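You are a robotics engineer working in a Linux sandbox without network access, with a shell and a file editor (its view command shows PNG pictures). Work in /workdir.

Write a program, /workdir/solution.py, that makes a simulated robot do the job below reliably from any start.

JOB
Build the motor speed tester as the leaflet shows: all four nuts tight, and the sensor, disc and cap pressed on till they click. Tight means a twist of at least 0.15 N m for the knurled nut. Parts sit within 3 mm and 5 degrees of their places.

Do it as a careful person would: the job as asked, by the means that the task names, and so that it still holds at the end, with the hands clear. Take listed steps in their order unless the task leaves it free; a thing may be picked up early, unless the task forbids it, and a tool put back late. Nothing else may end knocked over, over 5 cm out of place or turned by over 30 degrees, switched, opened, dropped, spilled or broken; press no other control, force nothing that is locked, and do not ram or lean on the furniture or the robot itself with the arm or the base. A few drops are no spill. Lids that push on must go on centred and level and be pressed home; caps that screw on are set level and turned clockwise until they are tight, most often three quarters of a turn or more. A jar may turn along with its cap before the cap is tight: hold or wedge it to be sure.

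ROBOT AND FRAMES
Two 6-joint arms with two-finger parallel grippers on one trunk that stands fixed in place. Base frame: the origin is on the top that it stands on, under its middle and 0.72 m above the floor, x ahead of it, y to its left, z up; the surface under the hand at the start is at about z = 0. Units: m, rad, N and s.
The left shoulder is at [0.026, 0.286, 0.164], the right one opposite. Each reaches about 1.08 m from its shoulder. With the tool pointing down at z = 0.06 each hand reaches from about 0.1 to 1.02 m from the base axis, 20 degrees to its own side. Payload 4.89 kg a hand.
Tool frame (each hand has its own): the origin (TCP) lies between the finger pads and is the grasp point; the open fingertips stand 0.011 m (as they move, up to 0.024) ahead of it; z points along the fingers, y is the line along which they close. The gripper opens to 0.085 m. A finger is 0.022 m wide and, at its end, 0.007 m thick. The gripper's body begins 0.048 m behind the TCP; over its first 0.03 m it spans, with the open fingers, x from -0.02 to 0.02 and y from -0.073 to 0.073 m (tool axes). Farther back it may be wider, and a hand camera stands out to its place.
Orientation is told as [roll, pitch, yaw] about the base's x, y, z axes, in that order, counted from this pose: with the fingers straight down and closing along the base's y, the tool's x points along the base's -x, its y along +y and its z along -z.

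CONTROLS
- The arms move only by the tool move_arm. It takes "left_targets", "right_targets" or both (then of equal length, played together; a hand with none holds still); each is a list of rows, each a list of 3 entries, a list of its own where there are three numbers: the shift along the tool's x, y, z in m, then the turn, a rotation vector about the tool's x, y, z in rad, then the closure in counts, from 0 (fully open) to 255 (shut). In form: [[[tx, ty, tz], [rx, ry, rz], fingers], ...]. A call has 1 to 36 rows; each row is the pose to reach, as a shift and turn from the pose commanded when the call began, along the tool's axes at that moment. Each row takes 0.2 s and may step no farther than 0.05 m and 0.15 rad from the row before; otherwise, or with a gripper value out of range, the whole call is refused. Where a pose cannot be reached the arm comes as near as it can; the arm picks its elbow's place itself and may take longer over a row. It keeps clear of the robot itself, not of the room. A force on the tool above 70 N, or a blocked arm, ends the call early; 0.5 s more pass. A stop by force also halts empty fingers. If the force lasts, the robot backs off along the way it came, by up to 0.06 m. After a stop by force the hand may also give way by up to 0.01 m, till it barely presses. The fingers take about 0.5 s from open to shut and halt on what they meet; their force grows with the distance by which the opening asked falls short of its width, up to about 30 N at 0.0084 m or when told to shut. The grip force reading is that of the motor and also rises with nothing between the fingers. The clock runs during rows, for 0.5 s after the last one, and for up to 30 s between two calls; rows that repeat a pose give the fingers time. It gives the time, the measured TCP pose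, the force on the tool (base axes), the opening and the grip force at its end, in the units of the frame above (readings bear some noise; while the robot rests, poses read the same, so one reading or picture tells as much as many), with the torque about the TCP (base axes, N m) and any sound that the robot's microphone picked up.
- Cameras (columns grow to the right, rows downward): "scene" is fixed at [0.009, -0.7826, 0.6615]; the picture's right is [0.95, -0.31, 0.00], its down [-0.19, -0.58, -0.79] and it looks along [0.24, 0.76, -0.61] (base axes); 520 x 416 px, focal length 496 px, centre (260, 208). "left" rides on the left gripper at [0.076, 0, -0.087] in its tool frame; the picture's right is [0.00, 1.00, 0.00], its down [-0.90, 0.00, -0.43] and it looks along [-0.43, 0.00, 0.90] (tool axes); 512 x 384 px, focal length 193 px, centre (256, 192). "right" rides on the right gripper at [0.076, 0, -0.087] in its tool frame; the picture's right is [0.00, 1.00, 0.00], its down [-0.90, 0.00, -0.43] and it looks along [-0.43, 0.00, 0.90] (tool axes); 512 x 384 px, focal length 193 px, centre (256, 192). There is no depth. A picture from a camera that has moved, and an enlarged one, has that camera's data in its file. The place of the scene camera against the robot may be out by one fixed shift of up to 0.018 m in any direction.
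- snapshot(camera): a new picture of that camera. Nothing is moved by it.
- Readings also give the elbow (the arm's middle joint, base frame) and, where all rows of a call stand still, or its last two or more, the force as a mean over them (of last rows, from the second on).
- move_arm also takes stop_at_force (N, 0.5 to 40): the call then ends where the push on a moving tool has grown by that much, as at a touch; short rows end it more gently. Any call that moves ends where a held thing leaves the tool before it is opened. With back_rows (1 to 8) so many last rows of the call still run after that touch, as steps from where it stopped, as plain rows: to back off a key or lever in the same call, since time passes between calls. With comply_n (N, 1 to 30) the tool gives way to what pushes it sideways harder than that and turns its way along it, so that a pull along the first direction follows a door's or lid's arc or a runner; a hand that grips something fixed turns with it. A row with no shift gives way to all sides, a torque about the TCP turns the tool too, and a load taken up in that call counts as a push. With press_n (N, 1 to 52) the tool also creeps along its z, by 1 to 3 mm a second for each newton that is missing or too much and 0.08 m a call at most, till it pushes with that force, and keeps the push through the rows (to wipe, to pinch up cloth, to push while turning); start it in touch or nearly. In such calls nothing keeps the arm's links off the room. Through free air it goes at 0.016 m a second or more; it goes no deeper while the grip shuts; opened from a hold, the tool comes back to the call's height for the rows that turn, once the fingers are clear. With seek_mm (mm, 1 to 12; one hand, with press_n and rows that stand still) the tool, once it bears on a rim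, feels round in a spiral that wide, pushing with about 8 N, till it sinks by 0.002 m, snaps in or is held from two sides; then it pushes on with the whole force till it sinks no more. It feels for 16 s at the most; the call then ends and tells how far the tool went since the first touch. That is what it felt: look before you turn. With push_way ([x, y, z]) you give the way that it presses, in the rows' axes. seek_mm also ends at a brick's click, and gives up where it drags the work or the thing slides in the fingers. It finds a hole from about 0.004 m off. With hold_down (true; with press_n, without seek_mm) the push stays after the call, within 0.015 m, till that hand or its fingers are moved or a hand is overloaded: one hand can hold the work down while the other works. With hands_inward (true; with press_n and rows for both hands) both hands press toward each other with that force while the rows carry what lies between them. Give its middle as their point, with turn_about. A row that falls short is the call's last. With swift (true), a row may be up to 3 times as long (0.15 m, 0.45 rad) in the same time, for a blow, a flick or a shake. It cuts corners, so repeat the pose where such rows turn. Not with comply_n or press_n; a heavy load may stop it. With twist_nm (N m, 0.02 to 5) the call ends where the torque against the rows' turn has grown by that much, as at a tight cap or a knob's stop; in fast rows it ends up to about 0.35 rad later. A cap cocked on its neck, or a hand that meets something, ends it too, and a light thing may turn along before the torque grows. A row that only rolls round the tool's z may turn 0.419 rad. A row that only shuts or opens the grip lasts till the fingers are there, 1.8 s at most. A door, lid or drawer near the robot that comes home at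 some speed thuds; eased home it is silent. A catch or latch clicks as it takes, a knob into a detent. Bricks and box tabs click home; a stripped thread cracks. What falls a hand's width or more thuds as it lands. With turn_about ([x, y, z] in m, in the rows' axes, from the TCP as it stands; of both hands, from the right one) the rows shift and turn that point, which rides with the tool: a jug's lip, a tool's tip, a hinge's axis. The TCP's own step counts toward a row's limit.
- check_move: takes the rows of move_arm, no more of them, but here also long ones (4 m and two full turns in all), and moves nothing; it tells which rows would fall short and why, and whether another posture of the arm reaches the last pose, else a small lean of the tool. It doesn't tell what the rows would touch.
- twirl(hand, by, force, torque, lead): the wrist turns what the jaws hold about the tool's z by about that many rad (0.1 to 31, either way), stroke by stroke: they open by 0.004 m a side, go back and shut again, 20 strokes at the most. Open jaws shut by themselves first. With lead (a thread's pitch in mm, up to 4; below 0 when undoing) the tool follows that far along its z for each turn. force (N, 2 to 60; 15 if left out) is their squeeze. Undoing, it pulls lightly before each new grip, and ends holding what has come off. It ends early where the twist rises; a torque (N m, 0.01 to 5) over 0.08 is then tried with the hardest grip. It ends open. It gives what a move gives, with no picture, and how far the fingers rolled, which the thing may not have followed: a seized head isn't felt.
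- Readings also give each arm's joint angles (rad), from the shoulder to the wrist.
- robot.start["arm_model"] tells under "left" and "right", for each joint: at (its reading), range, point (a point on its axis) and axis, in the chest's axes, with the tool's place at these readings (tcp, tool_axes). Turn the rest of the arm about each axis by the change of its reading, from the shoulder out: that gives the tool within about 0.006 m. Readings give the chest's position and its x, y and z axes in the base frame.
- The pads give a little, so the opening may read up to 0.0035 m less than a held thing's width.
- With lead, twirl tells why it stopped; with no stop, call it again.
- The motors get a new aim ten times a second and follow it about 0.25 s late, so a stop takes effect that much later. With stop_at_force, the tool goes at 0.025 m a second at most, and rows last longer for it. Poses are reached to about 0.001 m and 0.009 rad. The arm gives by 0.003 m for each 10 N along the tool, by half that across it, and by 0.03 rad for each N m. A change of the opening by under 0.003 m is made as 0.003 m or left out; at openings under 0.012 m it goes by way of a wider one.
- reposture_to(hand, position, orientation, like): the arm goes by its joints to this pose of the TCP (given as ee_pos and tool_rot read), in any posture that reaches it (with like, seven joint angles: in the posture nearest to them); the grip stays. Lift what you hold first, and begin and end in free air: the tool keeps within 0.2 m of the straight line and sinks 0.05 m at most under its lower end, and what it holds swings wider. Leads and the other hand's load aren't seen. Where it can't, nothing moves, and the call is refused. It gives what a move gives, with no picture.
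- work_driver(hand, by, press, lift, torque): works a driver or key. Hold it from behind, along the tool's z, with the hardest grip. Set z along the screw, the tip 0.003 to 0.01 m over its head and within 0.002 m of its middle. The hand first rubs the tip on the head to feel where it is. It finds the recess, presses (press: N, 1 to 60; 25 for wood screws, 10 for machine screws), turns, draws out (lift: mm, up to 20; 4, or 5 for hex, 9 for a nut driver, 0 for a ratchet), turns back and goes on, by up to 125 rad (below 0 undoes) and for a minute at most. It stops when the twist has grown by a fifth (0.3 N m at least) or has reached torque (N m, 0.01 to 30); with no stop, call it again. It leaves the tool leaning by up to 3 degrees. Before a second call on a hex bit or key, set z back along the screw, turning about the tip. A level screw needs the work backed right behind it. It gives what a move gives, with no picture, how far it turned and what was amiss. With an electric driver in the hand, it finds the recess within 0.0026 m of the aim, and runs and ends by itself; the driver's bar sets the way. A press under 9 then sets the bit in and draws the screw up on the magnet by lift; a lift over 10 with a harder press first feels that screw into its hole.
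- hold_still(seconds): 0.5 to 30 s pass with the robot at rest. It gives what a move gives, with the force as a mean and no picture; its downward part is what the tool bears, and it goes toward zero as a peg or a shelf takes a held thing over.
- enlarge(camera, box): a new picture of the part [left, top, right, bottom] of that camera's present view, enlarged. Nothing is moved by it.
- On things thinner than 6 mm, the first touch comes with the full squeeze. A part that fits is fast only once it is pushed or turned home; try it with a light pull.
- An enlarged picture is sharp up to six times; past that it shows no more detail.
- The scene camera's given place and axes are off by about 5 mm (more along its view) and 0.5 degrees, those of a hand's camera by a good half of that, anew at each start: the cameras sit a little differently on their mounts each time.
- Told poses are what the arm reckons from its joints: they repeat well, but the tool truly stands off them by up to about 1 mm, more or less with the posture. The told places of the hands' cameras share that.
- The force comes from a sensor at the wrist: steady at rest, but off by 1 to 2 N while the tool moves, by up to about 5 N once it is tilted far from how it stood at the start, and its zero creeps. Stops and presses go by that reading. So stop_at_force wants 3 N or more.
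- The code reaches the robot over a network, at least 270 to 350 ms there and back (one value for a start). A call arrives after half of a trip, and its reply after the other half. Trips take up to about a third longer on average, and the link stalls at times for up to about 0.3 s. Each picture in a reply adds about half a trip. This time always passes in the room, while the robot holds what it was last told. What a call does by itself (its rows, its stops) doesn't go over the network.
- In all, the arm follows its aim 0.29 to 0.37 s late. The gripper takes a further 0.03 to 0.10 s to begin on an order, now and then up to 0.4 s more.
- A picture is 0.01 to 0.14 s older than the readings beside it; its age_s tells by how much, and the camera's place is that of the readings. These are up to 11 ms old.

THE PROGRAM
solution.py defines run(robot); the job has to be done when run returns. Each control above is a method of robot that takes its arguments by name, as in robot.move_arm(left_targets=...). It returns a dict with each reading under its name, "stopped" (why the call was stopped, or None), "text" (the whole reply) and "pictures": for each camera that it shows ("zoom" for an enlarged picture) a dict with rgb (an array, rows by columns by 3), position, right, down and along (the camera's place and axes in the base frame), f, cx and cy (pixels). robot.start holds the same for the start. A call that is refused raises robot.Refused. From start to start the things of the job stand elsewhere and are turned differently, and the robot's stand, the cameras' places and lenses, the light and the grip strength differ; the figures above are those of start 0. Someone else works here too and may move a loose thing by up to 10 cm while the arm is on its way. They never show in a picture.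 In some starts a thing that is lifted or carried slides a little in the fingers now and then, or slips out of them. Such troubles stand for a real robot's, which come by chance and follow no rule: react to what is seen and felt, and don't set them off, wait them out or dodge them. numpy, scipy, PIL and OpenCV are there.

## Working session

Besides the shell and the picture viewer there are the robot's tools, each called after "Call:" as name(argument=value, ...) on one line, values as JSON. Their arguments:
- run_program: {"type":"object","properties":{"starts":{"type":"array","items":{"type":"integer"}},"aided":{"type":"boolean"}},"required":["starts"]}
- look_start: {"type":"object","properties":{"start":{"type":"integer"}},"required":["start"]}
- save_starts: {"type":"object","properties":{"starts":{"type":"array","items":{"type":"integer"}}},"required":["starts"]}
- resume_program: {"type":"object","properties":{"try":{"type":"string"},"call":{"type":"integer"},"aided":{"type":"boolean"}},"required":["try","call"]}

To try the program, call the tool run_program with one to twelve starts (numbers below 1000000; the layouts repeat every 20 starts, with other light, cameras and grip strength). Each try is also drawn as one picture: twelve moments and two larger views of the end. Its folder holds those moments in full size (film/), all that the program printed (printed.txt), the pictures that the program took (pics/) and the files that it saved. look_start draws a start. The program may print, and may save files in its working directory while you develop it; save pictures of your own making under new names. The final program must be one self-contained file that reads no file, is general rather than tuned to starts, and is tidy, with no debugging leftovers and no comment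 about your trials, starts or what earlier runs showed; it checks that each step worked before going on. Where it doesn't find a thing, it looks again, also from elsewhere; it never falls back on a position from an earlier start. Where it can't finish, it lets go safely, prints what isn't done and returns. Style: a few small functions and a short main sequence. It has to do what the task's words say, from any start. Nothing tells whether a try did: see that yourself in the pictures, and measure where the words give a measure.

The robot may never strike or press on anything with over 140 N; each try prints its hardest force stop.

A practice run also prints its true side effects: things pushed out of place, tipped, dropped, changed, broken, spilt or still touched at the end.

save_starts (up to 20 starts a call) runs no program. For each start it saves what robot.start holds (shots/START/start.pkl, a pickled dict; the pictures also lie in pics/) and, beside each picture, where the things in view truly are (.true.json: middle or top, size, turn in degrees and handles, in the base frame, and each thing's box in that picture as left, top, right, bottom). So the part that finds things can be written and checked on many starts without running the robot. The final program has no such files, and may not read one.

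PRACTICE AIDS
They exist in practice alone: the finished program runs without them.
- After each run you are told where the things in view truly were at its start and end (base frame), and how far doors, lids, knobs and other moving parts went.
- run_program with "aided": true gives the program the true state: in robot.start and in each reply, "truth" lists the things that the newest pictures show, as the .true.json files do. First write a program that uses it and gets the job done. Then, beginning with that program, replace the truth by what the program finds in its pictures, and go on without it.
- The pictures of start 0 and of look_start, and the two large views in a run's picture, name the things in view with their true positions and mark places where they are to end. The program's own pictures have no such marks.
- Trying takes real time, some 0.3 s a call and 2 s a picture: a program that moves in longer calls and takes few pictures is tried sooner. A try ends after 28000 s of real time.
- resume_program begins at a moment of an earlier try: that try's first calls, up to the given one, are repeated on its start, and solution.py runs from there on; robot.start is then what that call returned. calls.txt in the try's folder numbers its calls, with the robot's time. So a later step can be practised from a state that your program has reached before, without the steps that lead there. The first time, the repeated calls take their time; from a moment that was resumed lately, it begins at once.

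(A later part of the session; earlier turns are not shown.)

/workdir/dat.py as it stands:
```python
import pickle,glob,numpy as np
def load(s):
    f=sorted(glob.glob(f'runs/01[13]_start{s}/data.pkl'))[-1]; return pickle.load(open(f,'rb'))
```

```bash
cd /workdir; grep '^##' runs/021_start72/log.txt | cut -c1-170 | grep -v 'M calib' | sed -n 1,200p
```

```text
## M inspect [12] <base [364.9, 519.0, -2.3] yaw95.7 tilt0.0 s0.94> d [1.1, 1.0, -2.3] [0.0, 0.0, 0.4]
## CAL <base [366.1, 519.0, 0.0] yaw95.5 tilt0.0 s0.00> [-0.0, 2.3, -2.0, 1.1, -3.9, 2.3]
## STOCK peg b(428,722)0.60 top p(470,484)0.82 nut(198,592)0.95 nut(252,560)0.91 nut(312,688)0.91 nut(226,460)0.91 motor(236,356)0.63 senso(328,332)0.65 disc(78,292)0.50 
## M inspect [24] <motor [236.8, 357.4, 0.0] yaw161.3 tilt0.0 s0.98> d [-0.4, -1.6, 0.0] [0.0, 0.0, -2.3]
## KEY motor [0.69, 0.05]
## M grasp [27] <motor [236.7, 356.9, 0.0] yaw161.3 tilt0.0 s1.00> d [-0.1, 0.5, 0.0] [0.0, 0.0, -0.0]
## M inspect [50] <base [366.2, 519.1, 0.5] yaw95.5 tilt0.0 s0.95> d [0.1, -0.2, 0.5] [0.0, 0.0, -0.0]
## STOCK peg b(430,724)0.65 top p(470,484)0.81 nut(198,592)0.94 nut(312,688)0.91 nut(252,560)0.90 nut(226,460)0.88 motor(464,320)0.79 senso(328,332)0.63 disc(80,292)0.40 
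## STEP 1 post after call 50 t 106.5
## M inspect [52] <post [418.8, 694.2, 8.0] yaw26.3 tilt0.0 s0.98> d [-0.5, -0.4, 0.0] [0.0, 0.0, 1.7]
## M grasp [55] <post [418.4, 694.2, 8.0] yaw26.3 tilt0.0 s0.88> d [-0.4, 0.1, 0.0] [0.0, 0.0, -0.0]
## M follow_tester [62] <base [366.4, 518.8, 0.0] yaw95.4 tilt0.0 s0.92> d [-0.3, -0.2, -0.5] [0.0, 0.0, -0.0]
## M measure_held [63] <post [400.1, 441.8, 150.2] yaw-84.0 tilt0.1 s0.97> d [1.1, 0.2, 0.0] [0.0, -0.0, 0.5]
## LEFT post [-0.1, 0.4, -0.2, 2.0, -0.0, 3.2]
## M inspect [69] <post [398.1, 441.4, 15.0] yaw95.0 tilt0.0 s0.98> d [-0.0, 0.8, 0.9] [0.0, 0.0, -0.4]
## M follow_tester [70] <base [366.2, 519.2, -0.1] yaw95.4 tilt0.0 s0.97> d [0.4, 0.2, -0.1] [0.0, 0.0, -0.0]
## CONFIRM post [0.5, -0.6, 1.0] -0.4
## STEP 2 post after call 70 t 150.3
## M inspect [72] <post [399.3, 733.6, 8.0] yaw26.3 tilt0.0 s1.00> d [-1.9, -0.5, 0.0] [0.0, 0.0, 1.7]
## M grasp [75] <post [399.3, 733.6, 8.0] yaw26.5 tilt0.0 s1.00> d [0.0, -0.1, 0.0] [0.0, 0.0, 0.2]
## M follow_tester [82] <base [366.3, 519.2, 0.1] yaw95.4 tilt0.0 s0.97> d [-0.0, -0.1, 0.2] [0.0, 0.0, 0.0]
## M measure_held [83] <post [348.7, 437.4, 150.2] yaw5.0 tilt0.1 s1.00> d [0.3, 0.0, -0.0] [0.0, 0.0, -0.7]
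## LEFT post [0.2, 0.4, 0.8, 0.0, -2.0, -0.4]
## M inspect [89] <post [348.7, 437.4, 13.7] yaw95.3 tilt0.0 s1.00> d [0.3, 0.3, -0.5] [0.0, 0.0, -0.2]
## M follow_tester [90] <base [366.2, 519.0, -0.1] yaw95.4 tilt0.0 s0.96> d [-0.2, 0.1, -0.2] [0.0, 0.0, -0.0]
## CONFIRM post [-0.2, 0.5, -0.3] -0.2
## STEP 3 post after call 90 t 188.5
## M inspect [92] <post [458.2, 713.6, 8.0] yaw26.3 tilt0.0 s1.00> d [-0.7, 0.8, 0.0] [0.0, 0.0, 1.8]
## M grasp [95] <post [457.9, 713.8, 8.0] yaw26.3 tilt0.0 s0.82> d [-0.2, 0.4, 0.0] [0.0, 0.0, -0.0]
## M follow_tester [102] <base [365.9, 519.3, 0.2] yaw95.5 tilt0.0 s0.93> d [0.4, 0.3, 0.3] [0.0, 0.0, 0.0]
## M measure_held [103] <post [383.4, 601.1, 150.4] yaw-84.1 tilt0.2 s1.00> d [0.1, 0.1, 0.0] [0.0, -0.0, 0.1]
## LEFT post [0.1, 0.0, -0.4, -2.0, -2.0, -2.2]
## M inspect [109] <post [383.2, 600.9, 15.6] yaw95.3 tilt0.0 s1.00> d [-0.4, -0.1, 1.4] [0.0, 0.0, -0.1]
## M follow_tester [110] <base [366.1, 519.3, 1.1] yaw95.5 tilt0.0 s0.97> d [-0.1, -0.2, 0.9] [0.0, 0.0, -0.0]
## CONFIRM post [0.3, -0.2, 0.5] -0.1
## STEP 4 post after call 110 t 229.8
## M inspect [112] <post [438.7, 753.2, 8.0] yaw26.4 tilt0.0 s1.00> d [-2.0, 1.0, 0.0] [0.0, 0.0, 1.8]
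## M grasp [115] <post [438.7, 753.0, 8.0] yaw26.5 tilt0.0 s1.00> d [-0.1, -0.2, 0.0] [0.0, 0.0, 0.2]
## M follow_tester [122] <base [365.8, 519.4, 0.3] yaw95.5 tilt0.0 s0.93> d [0.2, 0.2, -0.7] [0.0, 0.0, 0.0]
## M measure_held [123] <post [334.1, 596.4, 151.1] yaw4.7 tilt0.3 s0.94> d [0.8, 0.1, 0.0] [0.0, -0.0, -0.9]
## LEFT post [0.5, -0.2, -0.9, -2.0, -2.0, 2.9]
## M inspect [129] <post [332.9, 596.5, 14.8] yaw96.2 tilt0.0 s0.98> d [-0.2, 0.5, 0.5] [0.0, 0.0, 0.8]
## M follow_tester [130] <base [366.0, 519.3, 1.4] yaw95.5 tilt0.0 s0.88> d [-0.1, -0.1, 1.0] [0.0, 0.0, -0.0]
## CONFIRM post [-0.6, -0.1, -0.6] 0.8
## M follow_tester [132] <base [366.1, 519.2, 0.2] yaw95.5 tilt0.0 s0.94> d [-0.2, -0.1, -1.2] [0.0, 0.0, 0.0]
## M turned_posts [133] <post [398.0, 441.6, 14.2] yaw-84.9 tilt0.0 s0.98> d [-0.2, -0.1, 0.0] [0.0, 0.0, 0.0]
## M turned_posts [134] <post [348.6, 437.7, 14.2] yaw5.6 tilt0.0 s1.00> d [0.0, 0.1, 0.0] [0.0, 0.0, 0.3]
## M turned_posts [135] <post [383.2, 600.6, 14.2] yaw-84.9 tilt0.0 s1.00> d [0.3, 0.0, 0.0] [0.0, 0.0, -0.3]
## M turned_posts [136] <post [333.0, 596.0, 14.2] yaw6.2 tilt0.0 s1.00> d [-0.0, -0.3, 0.0] [0.0, 0.0, -0.1]
## STEP 5 top plate after call 136 t 271.6
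## M inspect [138] <top plate [469.7, 484.7, 11.9] yaw90.0 tilt0.4 s1.00> d [0.7, 0.3, -0.1] [-0.3, 0.1, -1.1]
## KEY top plate [0.92, -0.0]
## M grasp [141] <top plate [469.2, 485.1, 11.9] yaw-90.0 tilt0.4 s0.99> d [-0.4, -0.5, 0.0] [0.0, 0.0, -0.0]
## M follow_tester [148] <base [366.5, 519.7, -0.3] yaw95.3 tilt0.0 s0.94> d [0.5, -0.4, -0.5] [0.0, 0.0, -0.2]
## M measure_held [149] <top plate [282.3, 511.4, 149.8] yaw-84.7 tilt0.2 s0.99> d [0.4, -0.6, 0.0] [-0.0, -0.0, -0.1]
## LEFT top plate [0.1, 0.1, 0.3, -1.9, 2.0, 0.4]
## M inspect [156] <top plate [366.7, 519.2, 103.9] yaw95.4 tilt0.0 s0.96> d [-0.6, -0.2, 0.2] [0.0, 0.0, 0.1]
## CONFIRM top plate [0.6, 0.2, 0.2] 0.1
## STEP 6 nut after call 156 t 310.1
## M inspect [158] <nut [197.1, 592.5, 0.0] yaw0.0 tilt0.0 s1.00> d [-0.9, 0.5, 0.0] [0.0, 0.0, 0.0]
## M grasp [161] <nut [197.9, 592.3, 0.0] yaw0.0 tilt0.0 s0.98> d [0.7, -0.2, 0.0] [0.0, 0.0, 0.0]
## M inspect [172] <nut [240.9, 649.6, 0.0] yaw89.9 tilt0.0 s1.00> d [-0.9, -0.4, 0.0] [0.0, 0.0, -0.0]
## M grasp [175] <nut [240.9, 649.8, 0.0] yaw89.9 tilt0.0 s1.00> d [0.2, 0.0, 0.0] [0.0, 0.0, -0.0]
## M follow_tester [182] <top plate [366.7, 518.9, 104.0] yaw-84.6 tilt0.0 s0.97> d [0.3, -0.0, 0.2] [0.0, 0.0, 0.0]
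## M measure_held [183] <nut [399.1, 442.1, 150.2] yaw5.3 tilt0.2 s1.00> d [0.9, 0.1, 0.4] [-0.0, 0.0, 0.0]
## LEFT nut [0.2, -0.1, 6.2, -2.9, -0.8, -0.1]
## TWIRLED 2.414900675530171 None
## TWIRLED 1.1156079782153467 None
## TWIRLED 0.018209318964360066 the twist at the wrist rose to the torque asked for
## M inspect [194] <nut [399.0, 441.8, 112.0] yaw95.3 tilt0.0 s0.65> d [-0.3, -0.2, 0.0] [0.0, 0.0, -0.0]
## FAILED the nut is not on its seat
## M inspect [210] <top plate [366.7, 518.9, 103.8] yaw-84.6 tilt0.0 s0.92> d [-0.0, -0.0, -0.1] [0.0, 0.0, 0.1]
## STOCK peg b(428,724)0.81 nut(312,688)0.92 nut(250,560)0.90 nut(226,460)0.89 nut(472,332)0.37 motor(464,320)0.75 senso(328,334)0.64 disc(80,292)0.45 cap(390,298)0.87
## STEP 6 nut after call 210 t 575.1
## M inspect [212] <nut [399.3, 441.6, 111.8] yaw95.4 tilt0.0 s0.67> d [-0.6, -0.4, 0.0] [0.0, 0.0, -0.0]
## M follow_tester [213] <top plate [367.1, 518.7, 103.7] yaw-84.6 tilt0.0 s0.98> d [0.3, 0.4, -0.1] [0.0, 0.0, -0.0]
## M grasp [216] <nut [398.9, 441.5, 111.8] yaw95.4 tilt0.0 s0.92> d [-0.1, 0.4, 0.0] [0.0, 0.0, -0.0]
## LEFT nut [-0.1, 0.4, 0.0, -1.7, -1.0, -1.1]
## TWIRLED -0.09871056674941314 the twist at the wrist rose to the torque asked for
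## M inspect [225] <nut [399.1, 441.7, 111.7] yaw95.4 tilt0.0 s0.58> d [-0.2, 0.2, 0.0] [0.0, 0.0, 0.0]
## FAILED the nut is not on its seat
## M inspect [241] <top plate [366.7, 518.7, 103.8] yaw-84.6 tilt0.0 s0.91> d [-0.1, -0.4, 0.1] [0.0, 0.0, -0.0]
## STOCK peg b(428,724)0.81 nut(312,688)0.92 nut(250,560)0.90 nut(226,460)0.89 nut(456,96)0.29 motor(464,320)0.72 senso(328,332)0.64 disc(76,292)0.55 cap(388,298)0.87
## STEP 6 nut after call 241 t 649.5
## M inspect [243] <nut [399.2, 441.5, 111.8] yaw95.4 tilt0.0 s0.75> d [-0.5, -0.3, 0.0] [0.0, 0.0, 0.0]
## M follow_tester [244] <top plate [367.0, 518.6, 103.7] yaw-84.6 tilt0.0 s0.98> d [0.1, 0.3, -0.1] [0.0, 0.0, -0.0]
## M grasp [247] <nut [399.1, 441.6, 111.8] yaw95.4 tilt0.0 s0.98> d [0.2, 0.1, 0.0] [0.0, 0.0, 0.0]
## LEFT nut [0.1, 0.1, 0.2, -2.5, -3.7, 6.1]
## TWIRLED -0.8501600987058794 the twist at the wrist rose to the torque asked for
## M inspect [256] <nut [399.1, 441.5, 111.7] yaw95.3 tilt0.0 s0.67> d [-0.3, 0.1, 0.0] [0.0, 0.0, 0.0]
## M follow_tester [257] <top plate [366.9, 518.6, 103.6] yaw-84.6 tilt0.0 s0.98> d [0.0, -0.1, -0.0] [0.0, 0.0, -0.0]
## CONFIRM nut [-0.3, -0.0, 0.0] 0.0
## STEP 7 nut after call 257 t 709.6
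## M inspect [259] <nut [312.4, 688.6, 0.0] yaw0.0 tilt0.0 s1.00> d [0.4, 0.6, 0.0] [0.0, 0.0, 0.0]
## M grasp [262] <nut [312.5, 688.5, 0.0] yaw0.0 tilt0.0 s1.00> d [0.1, -0.0, 0.0] [0.0, 0.0, 0.0]
## M follow_tester [269] <top plate [366.8, 518.7, 103.7] yaw-84.6 tilt0.0 s0.93> d [-0.1, -0.1, 0.1] [0.0, 0.0, 0.1]
## M measure_held [270] <nut [349.2, 437.4, 149.8] yaw-24.6 tilt0.1 s0.96> d [0.4, -0.1, -0.2] [0.0, -0.0, 0.0]
## LEFT nut [0.1, -0.3, 6.0, -1.2, 1.9, 1.0]
## TWIRLED 2.6140065658050022 None
## TWIRLED -0.48217917417640865 None
## TWIRLED -2.17991608884463 the twist at the wrist rose to the torque asked for
## M inspect [281] <nut [347.2, 436.5, 111.7] yaw95.4 tilt0.0 s0.75> d [-0.6, 2.1, 0.0] [0.0, 0.0, -0.0]
## M follow_tester [282] <top plate [365.7, 518.2, 103.7] yaw-85.3 tilt0.0 s0.99> d [0.4, -1.1, -0.0] [0.0, 0.0, -0.7]
## CONFIRM nut [0.3, -0.4, 0.0] 0.0
## STEP 8 nut after call 282 t 904.6
## M inspect [284] <nut [250.7, 560.7, 0.0] yaw0.0 tilt0.0 s1.00> d [0.7, 0.7, 0.0] [0.0, 0.0, 0.0]
## M grasp [287] <nut [250.4, 561.0, 0.0] yaw0.0 tilt0.0 s1.00> d [-0.3, 0.3, 0.0] [0.0, 0.0, 0.0]
## M inspect [298] <nut [240.5, 650.7, 0.0] yaw0.1 tilt0.0 s1.00> d [0.6, 0.4, 0.0] [0.0, 0.0, 0.0]
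## M grasp [301] <nut [240.3, 650.3, 0.0] yaw0.1 tilt0.0 s1.00> d [-0.3, -0.3, 0.0] [0.0, 0.0, 0.0]
## M follow_tester [308] <top plate [365.7, 518.7, 103.9] yaw-85.3 tilt0.0 s0.99> d [-0.5, 0.0, 0.2] [0.0, 0.0, 0.0]
## M measure_held [309] <nut [384.7, 601.2, 149.4] yaw-55.2 tilt0.2 s1.00> d [1.1, -0.2, -0.3] [-0.0, 0.0, 0.0]
## LEFT nut [-0.1, 0.0, 5.7, -6.6, 1.3, 5.0]
## TWIRLED 1.9973674981457052 None
## TWIRLED -1.0936276346402984 None
## TWIRLED -2.8969635842424903 the twist at the wrist rose to the torque asked for
## M inspect [320] <nut [384.1, 600.8, 111.9] yaw94.6 tilt0.0 s0.58> d [-0.2, -0.1, 0.0] [0.0, 0.0, 0.0]
## FAILED the nut is not on its seat
## M inspect [336] <top plate [366.0, 518.7, 103.9] yaw-85.5 tilt0.0 s0.93> d [-0.0, 0.3, -0.1] [0.0, 0.0, -0.2]
## STOCK peg b(428,724)0.81 nut(226,460)0.90 nut(492,98)0.30 motor(464,320)0.70 senso(328,334)0.64 disc(80,292)0.39 cap(390,298)0.83
## STEP 8 nut after call 336 t 1167.5
## M inspect [338] <nut [384.0, 600.9, 111.9] yaw94.4 tilt0.0 s0.71> d [-0.0, 0.6, 0.0] [0.0, 0.0, -0.0]
## M follow_tester [339] <top plate [366.0, 519.0, 103.9] yaw-85.6 tilt0.0 s0.98> d [-0.3, 0.0, 0.0] [0.0, 0.0, -0.0]
## M grasp [342] <nut [384.0, 600.6, 111.9] yaw94.4 tilt0.0 s0.96> d [-0.3, 0.0, 0.0] [0.0, 0.0, -0.0]
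## LEFT nut [-1.0, 0.9, -0.0, 1.0, 1.7, 2.4]
## TWIRLED -0.11942031336771575 the twist at the wrist rose to the torque asked for
## M inspect [351] <nut [384.2, 600.7, 111.9] yaw94.4 tilt0.0 s0.58> d [-0.4, 0.5, 0.0] [0.0, 0.0, 0.0]
## FAILED the nut is not on its seat
## M inspect [367] <top plate [365.8, 519.1, 104.0] yaw-85.5 tilt0.0 s0.92> d [-0.1, -0.2, 0.1] [0.0, 0.0, 0.0]
## STOCK peg b(428,724)0.80 nut(226,460)0.90 nut(456,98)0.29 motor(464,320)0.62 senso(328,334)0.64 disc(76,292)0.54 cap(388,298)0.85
## STEP 8 nut after call 367 t 1243.6
## M inspect [369] <nut [384.0, 600.7, 112.0] yaw94.4 tilt0.0 s0.60> d [-0.6, 0.5, 0.0] [0.0, 0.0, 0.0]
## M inspect [371] <nut [226.8, 459.6, 0.0] yaw0.0 tilt0.0 s0.98> d [0.8, -0.4, 0.0] [0.0, 0.0, 0.0]
## M grasp [374] <nut [226.8, 459.0, 0.0] yaw0.0 tilt0.0 s1.00> d [0.1, -0.6, 0.0] [0.0, 0.0, 0.0]
## M inspect [385] <nut [256.0, 649.7, 0.0] yaw135.1 tilt0.0 s1.00> d [-1.3, -0.1, 0.0] [0.0, 0.0, 0.0]
## M grasp [388] <nut [255.7, 649.9, 0.0] yaw135.1 tilt0.0 s1.00> d [0.3, 0.1, 0.0] [0.0, 0.0, 0.0]
## M follow_tester [395] <top plate [366.0, 519.1, 104.0] yaw-85.5 tilt0.0 s0.94> d [0.1, 0.2, 0.0] [0.0, 0.0, 0.0]
## M measure_held [396] <nut [384.5, 601.3, 149.6] yaw79.4 tilt0.1 s1.00> d [0.5, -0.2, 0.1] [-0.0, 0.0, 0.0]
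## LEFT nut [0.2, 0.1, 13.8, 1.7, -1.0, -0.2]
## SOUGHT nut [0.1, 0.3, 13.8, -2.7, -0.7, -12.2]
## M measure_held [400] <nut [384.5, 601.4, 125.6] yaw78.7 tilt0.2 s1.00> d [0.1, -0.1, -0.2] [0.0, -0.0, 0.0]
## LEFT nut [0.3, -0.1, 13.4, -0.3, -4.5, -7.2]
## SOUGHT nut [0.3, 0.2, 13.4, -1.0, -1.7, -2.2]
## M measure_held [403] <nut [384.6, 601.6, 125.9] yaw79.3 tilt0.1 s1.00> d [-0.0, -0.1, 0.6] [-0.0, 0.0, -0.0]
## LEFT nut [0.0, 0.1, 12.8, -0.0, 0.0, -2.2]
## SOUGHT nut [0.5, 0.3, 12.6, 1.0, 1.7, -17.2]
## M measure_held [406] <nut [384.0, 601.5, 125.9] yaw78.4 tilt0.1 s1.00> d [-0.6, 0.1, 1.3] [-0.0, 0.0, 0.0]
## LEFT nut [0.1, 0.5, 12.9, 0.7, -2.7, -5.2]
## SOUGHT nut [2.0, 1.6, 13.2, -3.5, 2.0, -1.2]
## M measure_held [409] <nut [383.1, 603.8, 125.7] yaw79.3 tilt0.2 s1.00> d [-0.0, 0.3, 0.5] [0.0, 0.0, -0.0]
## FAILED the nut does not go in
## M inspect [424] <top plate [366.0, 518.8, 103.8] yaw-85.6 tilt0.0 s0.92> d [0.3, -0.0, -0.1] [0.0, 0.0, -0.0]
## STOCK peg b(428,724)0.81 nut(494,96)0.29 motor(464,320)0.68 senso(328,332)0.63 disc(78,292)0.55 cap(388,298)0.85
## STEP 8 nut after call 424 t 1420.5
## M follow_tester [426] <top plate [365.9, 519.2, 104.0] yaw-85.5 tilt0.0 s0.93> d [-0.4, -0.1, 0.2] [0.0, 0.0, 0.1]
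## M measure_held [427] <nut [384.8, 601.4, 151.2] yaw79.4 tilt0.1 s1.00> d [0.5, -0.3, 1.6] [-0.0, 0.0, 0.0]
## LEFT nut [0.8, -0.6, 15.0, -2.0, -3.5, -0.6]
## SOUGHT nut [-0.6, -3.9, 15.7, 2.8, -11.0, -31.6]
## M measure_held [431] <nut [388.2, 599.6, 127.5] yaw77.6 tilt0.6 s0.98> d [-0.3, -0.3, -0.1] [0.0, -0.0, 0.0]
## LEFT nut [-2.2, -3.9, 15.3, -0.3, -10.3, -31.6]
## SOUGHT nut [-1.2, -3.4, 15.4, 6.9, 1.7, -25.6]
## M measure_held [434] <nut [387.5, 599.9, 127.4] yaw78.0 tilt0.4 s1.00> d [0.2, 0.2, 0.0] [0.0, -0.0, 0.0]
## LEFT nut [-0.9, -3.3, 15.4, 9.6, 2.5, -22.6]
## SOUGHT nut [-3.0, -1.3, 15.4, -1.0, -1.7, -26.6]
## M measure_held [437] <nut [385.3, 598.4, 127.3] yaw77.9 tilt0.1 s1.00> d [0.2, 0.0, -0.1] [-0.0, 0.0, -0.0]
## LEFT nut [-2.3, -1.2, 15.3, 2.3, -6.0, -26.6]
## SOUGHT nut [-2.6, 1.6, 14.4, -3.6, -0.2, -40.6]
## M measure_held [440] <nut [382.1, 599.0, 129.7] yaw77.1 tilt0.2 s1.00> d [-0.3, 0.1, 3.2] [0.0, -0.0, 0.0]
## FAILED the nut does not go in
## FAILED there is no room to put the nut down
```

View /workdir/runs/021_start72/film.png

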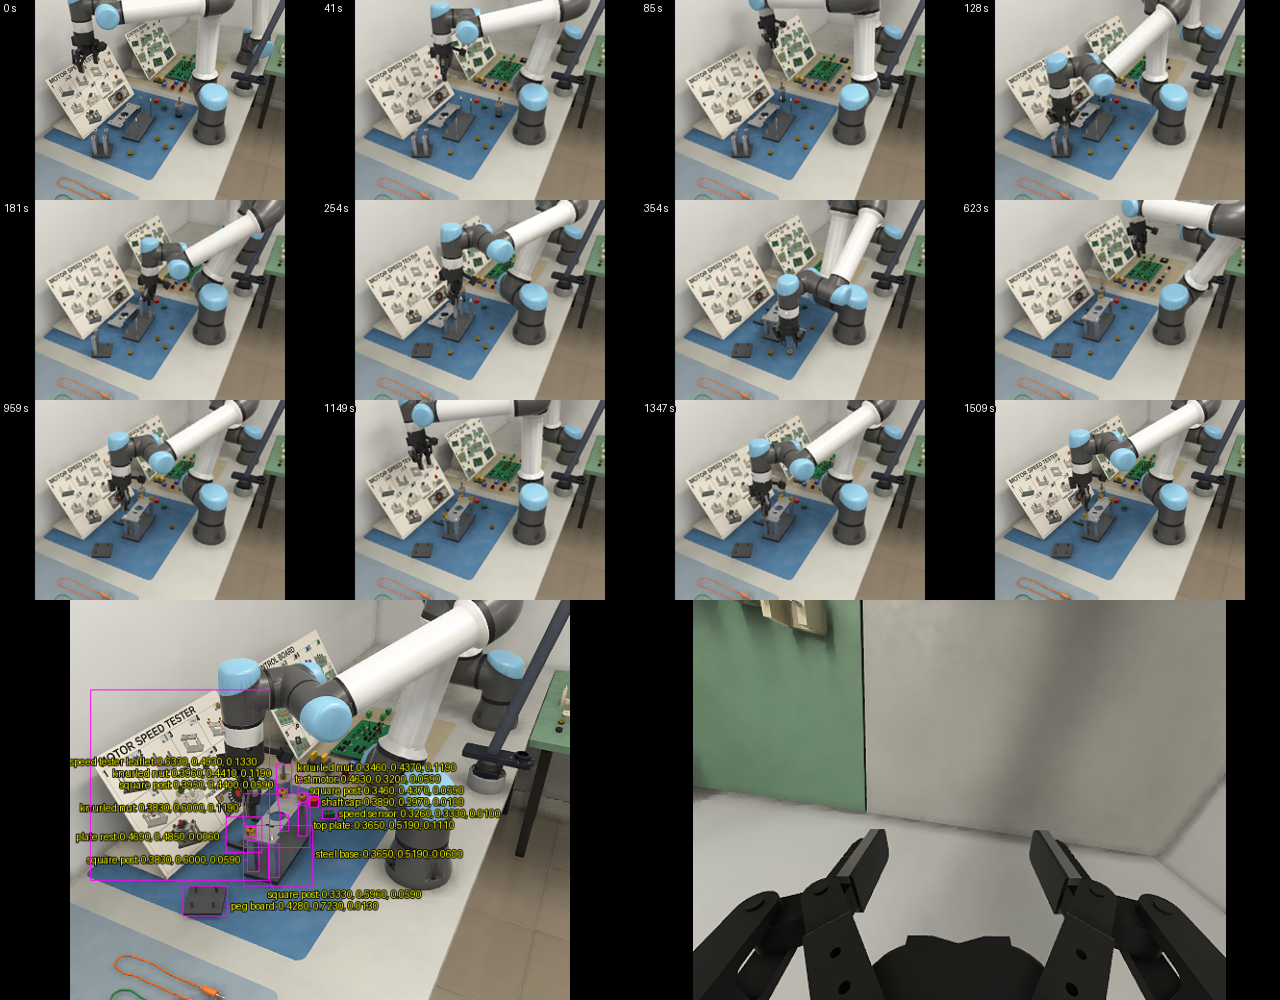

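```bash
cd /workdir && cat see.py lib.py; grep '^##' runs/021_start61/log.txt | cut -c1-150 | grep -v 'M calib' | sed -n '/STEP 5/,$p' | head -40
```

```text
# see.py run ncols n n n ...  (n followed by r = raw)
from lib import *
r=sys.argv[1]; P=runpics(r); F=runfits(r); ims=[]
for a in sys.argv[3:]:
    n=int(a.rstrip('r')); fs=[f for f in F if n in f['n']] if a[-1]!='r' else []
    v=runview(P[n],fs[0]['mount'] if fs else np.zeros(6)); im=decode(P[n])['rgb'][...,::-1].copy()
    for f in fs:
        t=Thing(SH[f['name']],f['pose']); vis=v.visible(t,[Thing(SH[o],p) for o,p in f['others'] if o in SH])
        for (x,y),s in zip(v.pixels(moved(t.pose,t.shape.edges)),vis):
            if s: cv2.circle(im,(int(x*8-4),int(y*8-4)),8,(0,0,255) if t.shape is not CAP else (0,255,0),-1,cv2.LINE_AA,3)
    cv2.putText(im,a,(3,14),0,.5,(0,255,255)); ims.append(im)
tile(ims,int(sys.argv[2]))
import glob
for _f in sorted(glob.glob('/workdir/src/[a-y]_*.py')): exec(compile(open(_f).read(),_f,'exec'))
from dat import load
import pickle,time,sys
np.set_printoptions(precision=4,suppress=True,linewidth=170)
def hand_of(pic):
    C=np.eye(4); C[:3]=np.transpose([pic[k] for k in("right","down","along","position")])
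    M=np.eye(4); a=np.arctan2(.43,.9); M[:3]=np.array([[0,1,0],[np.cos(a),0,np.sin(a)],[np.sin(a),0,-np.cos(a)],[-.076,0,.087]]).T
    return C@inv(M)
def mkview(pic,mount=None,w=85): return View(pic,np.zeros(6) if mount is None else mount,[Thing(gripper(w),hand_of(pic))])
NAMES={'steel base':BASE,'top plate':PLATE,'square post':POST,'test motor':MOTOR,'speed sensor':SENSOR,'striped disc':DISC,'shaft cap':CAP,'knurled nut':NUT}
def show(view,things,scale=1):
    im=np.uint8(view.colour[...,::-1]).copy(); im[view.clear<.5]=im[view.clear<.5]//2+np.uint8([60,0,0])
    im=cv2.resize(im,None,fx=scale,fy=scale)
    for t in things:
        vis=view.visible(t)
        for (u,v),s in zip(view.pixels(moved(t.pose,t.shape.edges)),vis):
            if s: cv2.circle(im,(int(u*scale*8-4),int(v*scale*8-4)),8,(0,0,255),-1,cv2.LINE_AA,3)
    return im
def tile(ims,n,name='pics/g.png'):
    H=max(i.shape[0] for i in ims);W=max(i.shape[1] for i in ims); ims=[np.pad(i,((0,H-i.shape[0]),(0,W-i.shape[1]),(0,0))) for i in ims]
    while len(ims)%n: ims.append(ims[0]*0)
    cv2.imwrite(name,np.vstack([np.hstack(ims[i:i+n]) for i in range(0,len(ims),n)]))
class FakeRobot:
    def __init__(s,n): s.start=pickle.load(open(f'/workdir/shots/{n%20}/start.pkl','rb'))
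def armview(pic,mount,arm,w=85):
    H=hand_of(pic); v=View(pic,mount); v.mask([Thing(gripper(w),H)]+(arm.body(H) if arm.posture(H) else [])); return v
SH={s.name:s for s in list(globals().values()) if isinstance(s,Shape)}
def unpickle(f):
    out=[]
    try:
        with open(f,'rb') as h:
            while True: out.append(pickle.load(h))
    except (EOFError,FileNotFoundError): return out
def rundir(r): return sorted(glob.glob(f'/workdir/runs/*{r}') or glob.glob(f'/workdir/runs/*_start{r}'))[-1]
def runpics(r):
    P={}
    for q in unpickle(rundir(r)+'/pics.pkl'): P[q['n']]=q
    return P
def runfits(r): return unpickle(rundir(r)+'/fits.pkl')
def decode(q): return dict(q,rgb=cv2.imdecode(q['rgb'],1)[...,::-1].copy())
def handof(q):
    h=q['hand']; side=min(('left','right'),key=lambda s:np.linalg.norm(np.subtract(h[s+'_ee_pos'],q['position'])))
    return pose(*h[side+'_ee_pos'],*h[side+'_tool_rot'][::-1]),h[side+'_opening']
def runview(q,mount):
    H,w=handof(q); return View(decode(q),mount,[Thing(gripper(max(0,round(w*1000)-2)),H)])
## STEP 5 top plate after call 167 t 347.7
## M inspect [169] <top plate [473.8, 412.3, 11.9] yaw87.2 tilt0.1 s1.00> d [0.3, 0.2, -0.1] [-0.1, 0.0, 0.6]
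## KEY top plate [0.93, 0.0]
## M grasp [172] <top plate [473.8, 412.6, 11.9] yaw87.2 tilt0.1 s1.00> d [0.4, 0.0, 0.0] [-0.0, -0.0, 0.0]
## M follow_tester [179] <base [317.3, 510.8, -0.2] yaw-71.8 tilt0.0 s0.97> d [0.1, -0.3, -0.4] [0.0, 0.0, 0.0]
## M measure_held [180] <top plate [397.7, 537.2, 149.6] yaw108.2 tilt0.3 s0.96> d [-0.0, 0.3, -0.2] [-0.0, 0.0, -0.0]
## LEFT top plate [0.1, -0.3, -0.1, 3.0, 2.8, -2.2]
## M inspect [187] <top plate [317.4, 511.0, 103.6] yaw-71.9 tilt0.0 s0.98> d [-0.1, 0.1, -0.2] [0.0, 0.0, -0.1]
## CONFIRM top plate [0.1, -0.1, -0.2] -0.1
## STEP 6 nut after call 187 t 385.5
## M inspect [189] <nut [214.2, 765.7, 0.0] yaw0.0 tilt0.0 s0.94> d [0.2, -0.3, 0.0] [0.0, 0.0, 0.0]
## M grasp [192] <nut [214.3, 765.8, 0.0] yaw0.0 tilt0.0 s1.00> d [0.1, 0.1, 0.0] [0.0, 0.0, 0.0]
## M follow_tester [199] <top plate [317.4, 510.8, 103.9] yaw108.2 tilt0.0 s0.95> d [-0.2, 0.1, 0.1] [0.0, 0.0, 0.1]
## M measure_held [200] <nut [267.8, 578.7, 149.5] yaw-86.7 tilt0.3 s1.00> d [-0.5, 0.0, -0.1] [-0.0, -0.0, -0.0]
## LEFT nut [0.0, 0.1, 5.8, 1.0, 1.7, 0.0]
## TWIRLED 2.6043162754069984 None
## TWIRLED -0.30019712880646754 None
## TWIRLED -1.000486612529966 the twist at the wrist rose to the torque asked for
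## M inspect [211] <nut [266.4, 578.0, 111.9] yaw-71.7 tilt0.0 s0.60> d [0.1, -2.1, 0.0] [0.0, 0.0, 0.0]
## FAILED the nut is not on its seat
## M inspect [227] <top plate [315.9, 509.9, 103.9] yaw109.1 tilt0.0 s0.92> d [-0.4, 1.7, 0.0] [0.0, 0.0, 0.9]
## STOCK peg b(390,672)0.85 nut(190,670)0.93 nut(390,566)0.93 nut(270,654)0.89 nut(492,102)0.31 motor(314,206)0.51 senso(260,274)0.68 disc(350,308)0.6
## STEP 6 nut after call 227 t 607.2
## M inspect [229] <nut [266.6, 577.9, 111.9] yaw-70.8 tilt0.0 s0.58> d [-0.6, 1.0, 0.0] [0.0, 0.0, 0.0]
## M inspect [231] <nut [189.5, 669.0, 0.0] yaw0.0 tilt0.0 s0.98> d [-0.5, -1.0, 0.0] [0.0, 0.0, 0.0]
## M grasp [234] <nut [189.6, 669.0, 0.0] yaw0.0 tilt0.0 s1.00> d [0.1, -0.0, 0.0] [0.0, 0.0, 0.0]
## M follow_tester [241] <top plate [315.7, 510.1, 104.0] yaw109.1 tilt0.0 s0.92> d [0.3, 0.1, 0.1] [0.0, 0.0, 0.0]
## M measure_held [242] <nut [265.1, 576.9, 149.7] yaw-10.9 tilt0.3 s1.00> d [0.4, 0.3, 0.3] [0.0, 0.0, 0.0]
## LEFT nut [-0.3, 0.2, 13.3, 1.7, -1.5, -2.8]
## SOUGHT nut [0.3, 1.3, 12.3, 2.2, 0.4, -9.8]
## M measure_held [246] <nut [265.9, 578.0, 125.7] yaw-11.3 tilt0.1 s1.00> d [-0.4, -0.0, 1.4] [0.0, -0.0, -0.0]
## LEFT nut [0.2, 0.8, 13.3, 2.2, 0.4, -9.8]
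## SOUGHT nut [0.8, 1.1, 13.0, 1.9, -0.5, -9.8]
## M measure_held [249] <nut [267.0, 577.8, 125.8] yaw-11.3 tilt0.1 s1.00> d [-0.1, -0.5, 0.8] [-0.0, 0.0, 0.0]
## LEFT nut [1.6, 0.9, 13.4, -0.5, -1.9, -4.8]
## SOUGHT nut [-0.1, -4.2, 13.1, -3.3, 3.0, -16.8]
## M measure_held [252] <nut [264.1, 573.3, 125.5] yaw-11.7 tilt0.3 s1.00> d [-0.1, 0.6, 0.4] [0.0, 0.0, -0.0]
## LEFT nut [-0.7, -4.1, 13.5, -1.9, 0.5, -16.8]
## SOUGHT nut [-2.8, -7.7, 13.6, 9.2, -0.7, -63.7]
## M measure_held [255] <nut [261.6, 570.0, 125.6] yaw-14.4 tilt0.5 s1.00> d [-0.0, -0.3, -0.0] [0.0, -0.0, -0.0]
```

```bash
cd /workdir && python3 see.py 021_start72 4 194 212 225 243 281 320 369 216 158 161 183 342
```

```text
(no output)
```

View /workdir/pics/g.png

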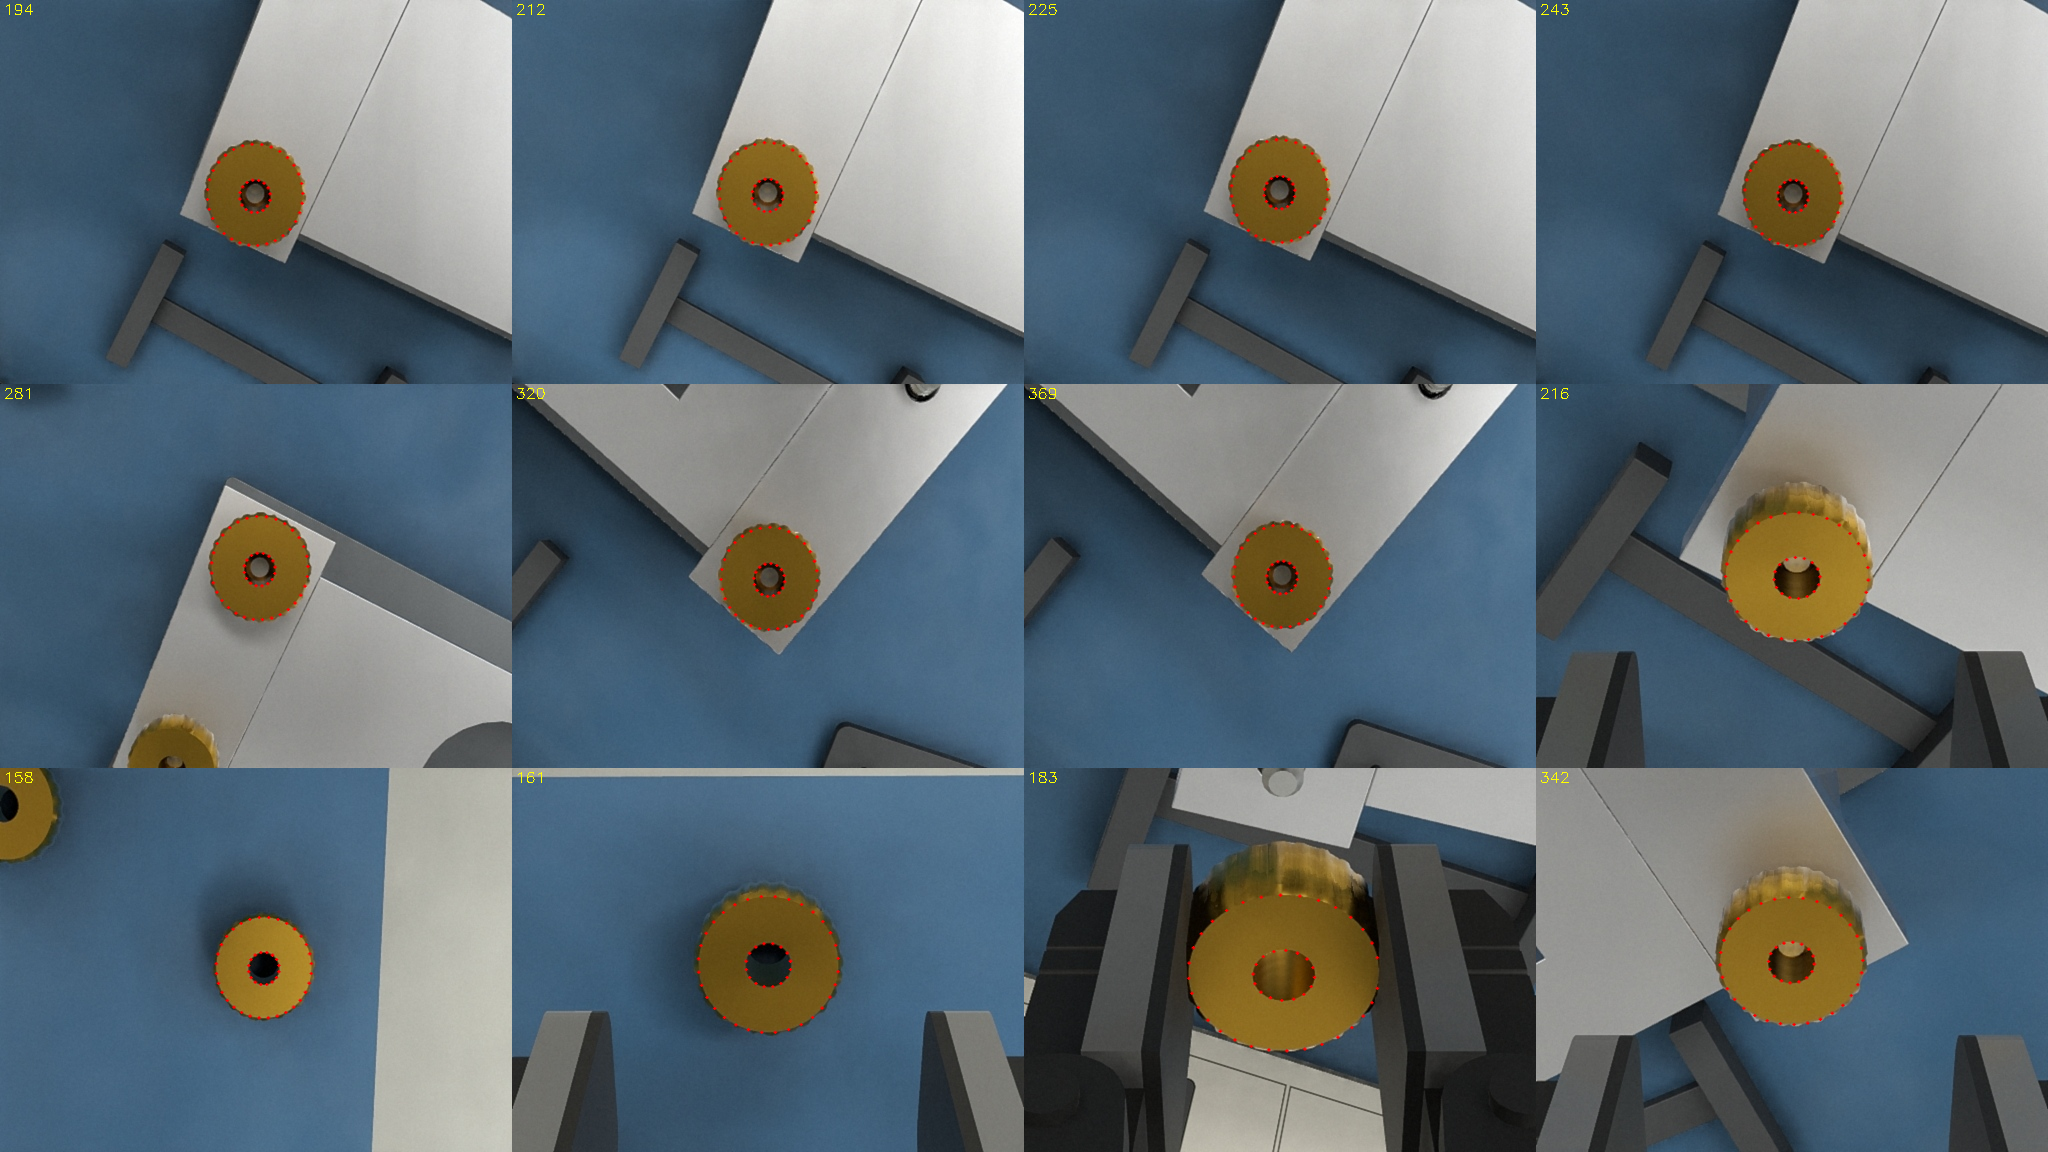

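```bash
cd /workdir && grep -A1 '\] twirl' runs/021_start72/log.txt | grep -v '^--' | cut -c1-520; cat lg.py
```

```text
[186] twirl {'hand': 'left', 'by': 31, 'torque': 0.25, 'lead': 1.0} <fit/fit/tighten> cpu=32
    time: 434.7 | ee_pos: [0.3983, 0.4418, 0.1409] | tool_rot: [0.007, 0.007, -2.086] | force: [0.0, 0.1, 0.5] | mean force: [0.21, 0.01, 0.35] | wrist_torque: [0.0, -0.01, -0.01] | opening: 0.0333 | grip_force: 0.0 | fingers rolled: 18.151 | strokes: 7
[188] twirl {'hand': 'left', 'by': 31, 'torque': 0.25, 'lead': 1.0} <fit/fit/tighten> cpu=32
    time: 496.9 | ee_pos: [0.3983, 0.4415, 0.1396] | tool_rot: [0.009, 0.007, -2.082] | force: [0.4, 0.1, 0.4] | mean force: [0.47, 0.21, 0.47] | wrist_torque: [-0.03, 0.06, 0.0] | opening: 0.0326 | grip_force: 0.0 | fingers rolled: 15.708 | strokes: 6
[190] twirl {'hand': 'left', 'by': 31, 'torque': 0.25, 'lead': 1.0} <fit/fit/tighten> cpu=32
    time: 532.7 | ee_pos: [0.3985, 0.4416, 0.1385] | tool_rot: [0.002, 0.002, 0.817] | force: [0.5, 0.3, 0.8] | mean force: [0.41, 0.29, 0.37] | wrist_torque: [-0.04, 0.03, 0.0] | opening: 0.0326 | grip_force: 0.0 | fingers rolled: 4.084 | strokes: 4 | stopped: the twist at the wrist rose to the torque asked for
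[221] twirl {'hand': 'left', 'by': 31, 'torque': 0.25, 'lead': 1.0} <fit/fit/tighten> cpu=45
    time: 607.0 | ee_pos: [0.3989, 0.4414, 0.1391] | tool_rot: [0.004, -0.005, 0.166] | force: [0.0, -0.2, 0.5] | mean force: [-0.02, -0.2, 0.46] | wrist_torque: [0.01, 0.0, 0.03] | opening: 0.0333 | grip_force: 0.1 | fingers rolled: 0.297 | strokes: 2 | stopped: the twist at the wrist rose to the torque asked for
[252] twirl {'hand': 'left', 'by': 31, 'torque': 0.25, 'lead': 1.0} <fit/fit/tighten> cpu=58
    time: 702.5 | ee_pos: [0.3984, 0.4415, 0.1386] | tool_rot: [0.0, -0.002, 0.874] | force: [0.2, 0.0, 0.4] | mean force: [0.01, 0.15, 0.6] | wrist_torque: [0.0, 0.01, 0.0] | opening: 0.0326 | grip_force: 0.0 | fingers rolled: 2.827 | strokes: 5 | stopped: the twist at the wrist rose to the torque asked for
[273] twirl {'hand': 'left', 'by': 31, 'torque': 0.25, 'lead': 1.0} <fit/fit/tighten> cpu=61
    time: 799.9 | ee_pos: [0.3475, 0.4364, 0.1412] | tool_rot: [0.0, 0.019, -2.173] | force: [0.4, -0.5, -0.1] | mean force: [0.39, -0.35, 0.06] | wrist_torque: [0.07, 0.06, -0.01] | opening: 0.0329 | grip_force: 0.0 | fingers rolled: 18.5 | strokes: 7
[275] twirl {'hand': 'left', 'by': 31, 'torque': 0.25, 'lead': 1.0} <fit/fit/tighten> cpu=62
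    time: 862.2 | ee_pos: [0.347, 0.4363, 0.1381] | tool_rot: [-0.01, 0.007, -2.168] | force: [0.0, 0.2, -0.2] | mean force: [-0.16, -0.02, -0.39] | wrist_torque: [-0.03, 0.0, 0.01] | opening: 0.0333 | grip_force: 0.1 | fingers rolled: 15.708 | strokes: 6
[277] twirl {'hand': 'left', 'by': 31, 'torque': 0.25, 'lead': 1.0} <fit/fit/tighten> cpu=62
    time: 897.2 | ee_pos: [0.3466, 0.4366, 0.1364] | tool_rot: [-0.002, -0.004, 0.061] | force: [0.6, 0.1, -0.4] | mean force: [0.48, 0.21, -0.25] | wrist_torque: [-0.01, 0.07, 0.01] | opening: 0.0333 | grip_force: 0.1 | fingers rolled: 3.665 | strokes: 4 | stopped: the twist at the wrist rose to the torque asked for
[312] twirl {'hand': 'left', 'by': 31, 'torque': 0.25, 'lead': 1.0} <fit/fit/tighten> cpu=66
    time: 1026.4 | ee_pos: [0.3835, 0.6001, 0.1415] | tool_rot: [0.004, 0.012, -1.745] | force: [-0.4, 0.2, 0.1] | mean force: [-0.23, 0.06, 0.19] | wrist_torque: [-0.02, -0.07, -0.03] | opening: 0.0329 | grip_force: 0.0 | fingers rolled: 18.326 | strokes: 7
[314] twirl {'hand': 'left', 'by': 31, 'torque': 0.25, 'lead': 1.0} <fit/fit/tighten> cpu=66
    time: 1089.1 | ee_pos: [0.3833, 0.6009, 0.1384] | tool_rot: [-0.003, 0.0, -1.733] | force: [0.3, -0.2, 0.4] | mean force: [0.27, -0.24, 0.21] | wrist_torque: [0.02, 0.04, -0.02] | opening: 0.0333 | grip_force: 0.0 | fingers rolled: 15.708 | strokes: 6
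[316] twirl {'hand': 'left', 'by': 31, 'torque': 0.25, 'lead': 1.0} <fit/fit/tighten> cpu=66
    time: 1124.3 | ee_pos: [0.3832, 0.6, 0.1366] | tool_rot: [-0.002, 0.004, 1.288] | force: [0.2, 0.5, 0.8] | mean force: [0.0, 0.5, 0.48] | wrist_torque: [-0.06, 0.04, 0.02] | opening: 0.0333 | grip_force: 0.1 | fingers rolled: 3.927 | strokes: 4 | stopped: the twist at the wrist rose to the torque asked for
[347] twirl {'hand': 'left', 'by': 31, 'torque': 0.25, 'lead': 1.0} <fit/fit/tighten> cpu=79
    time: 1199.9 | ee_pos: [0.3841, 0.5999, 0.1392] | tool_rot: [0.007, -0.003, -0.478] | force: [0.4, -0.3, 0.5] | mean force: [0.32, -0.37, 0.43] | wrist_torque: [0.01, 0.07, 0.01] | opening: 0.0329 | grip_force: 0.1 | fingers rolled: 0.0 | strokes: 2 | stopped: the twist at the wrist rose to the torque asked for
# lg.py run from to : compact log
import sys,re,glob
d=sorted(glob.glob(f'/workdir/runs/*{sys.argv[1]}') or glob.glob(f'/workdir/runs/*_start{sys.argv[1]}'))[-1]
a,b=int(sys.argv[2]),int(sys.argv[3]); n=0
for l in open(d+'/log.txt'):
    m=re.match(r'\[(\d+)\]',l)
    if m: n=int(m[1])
    if a<=n<=b:
        l=re.sub(r"\| (right|left) joints allow[^|]*",'',l.rstrip()); l=re.sub(r" cpu=\d+|'(right|left)_targets': |move_arm |ee_pos: |tool_|wrist_|; the commanded pose now lies on the row's line, as far along as the tool got| \((right|left) hand\)|'",'',l)
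        l=l.replace('the force on the tool changed by as much as was asked','TOUCH').replace(', ',',').replace(' | ','|').replace('[0.','[.').replace(',0.',',.').replace('-0.','-.')  if not l.startswith('##') else l
        print(l[:420])
```

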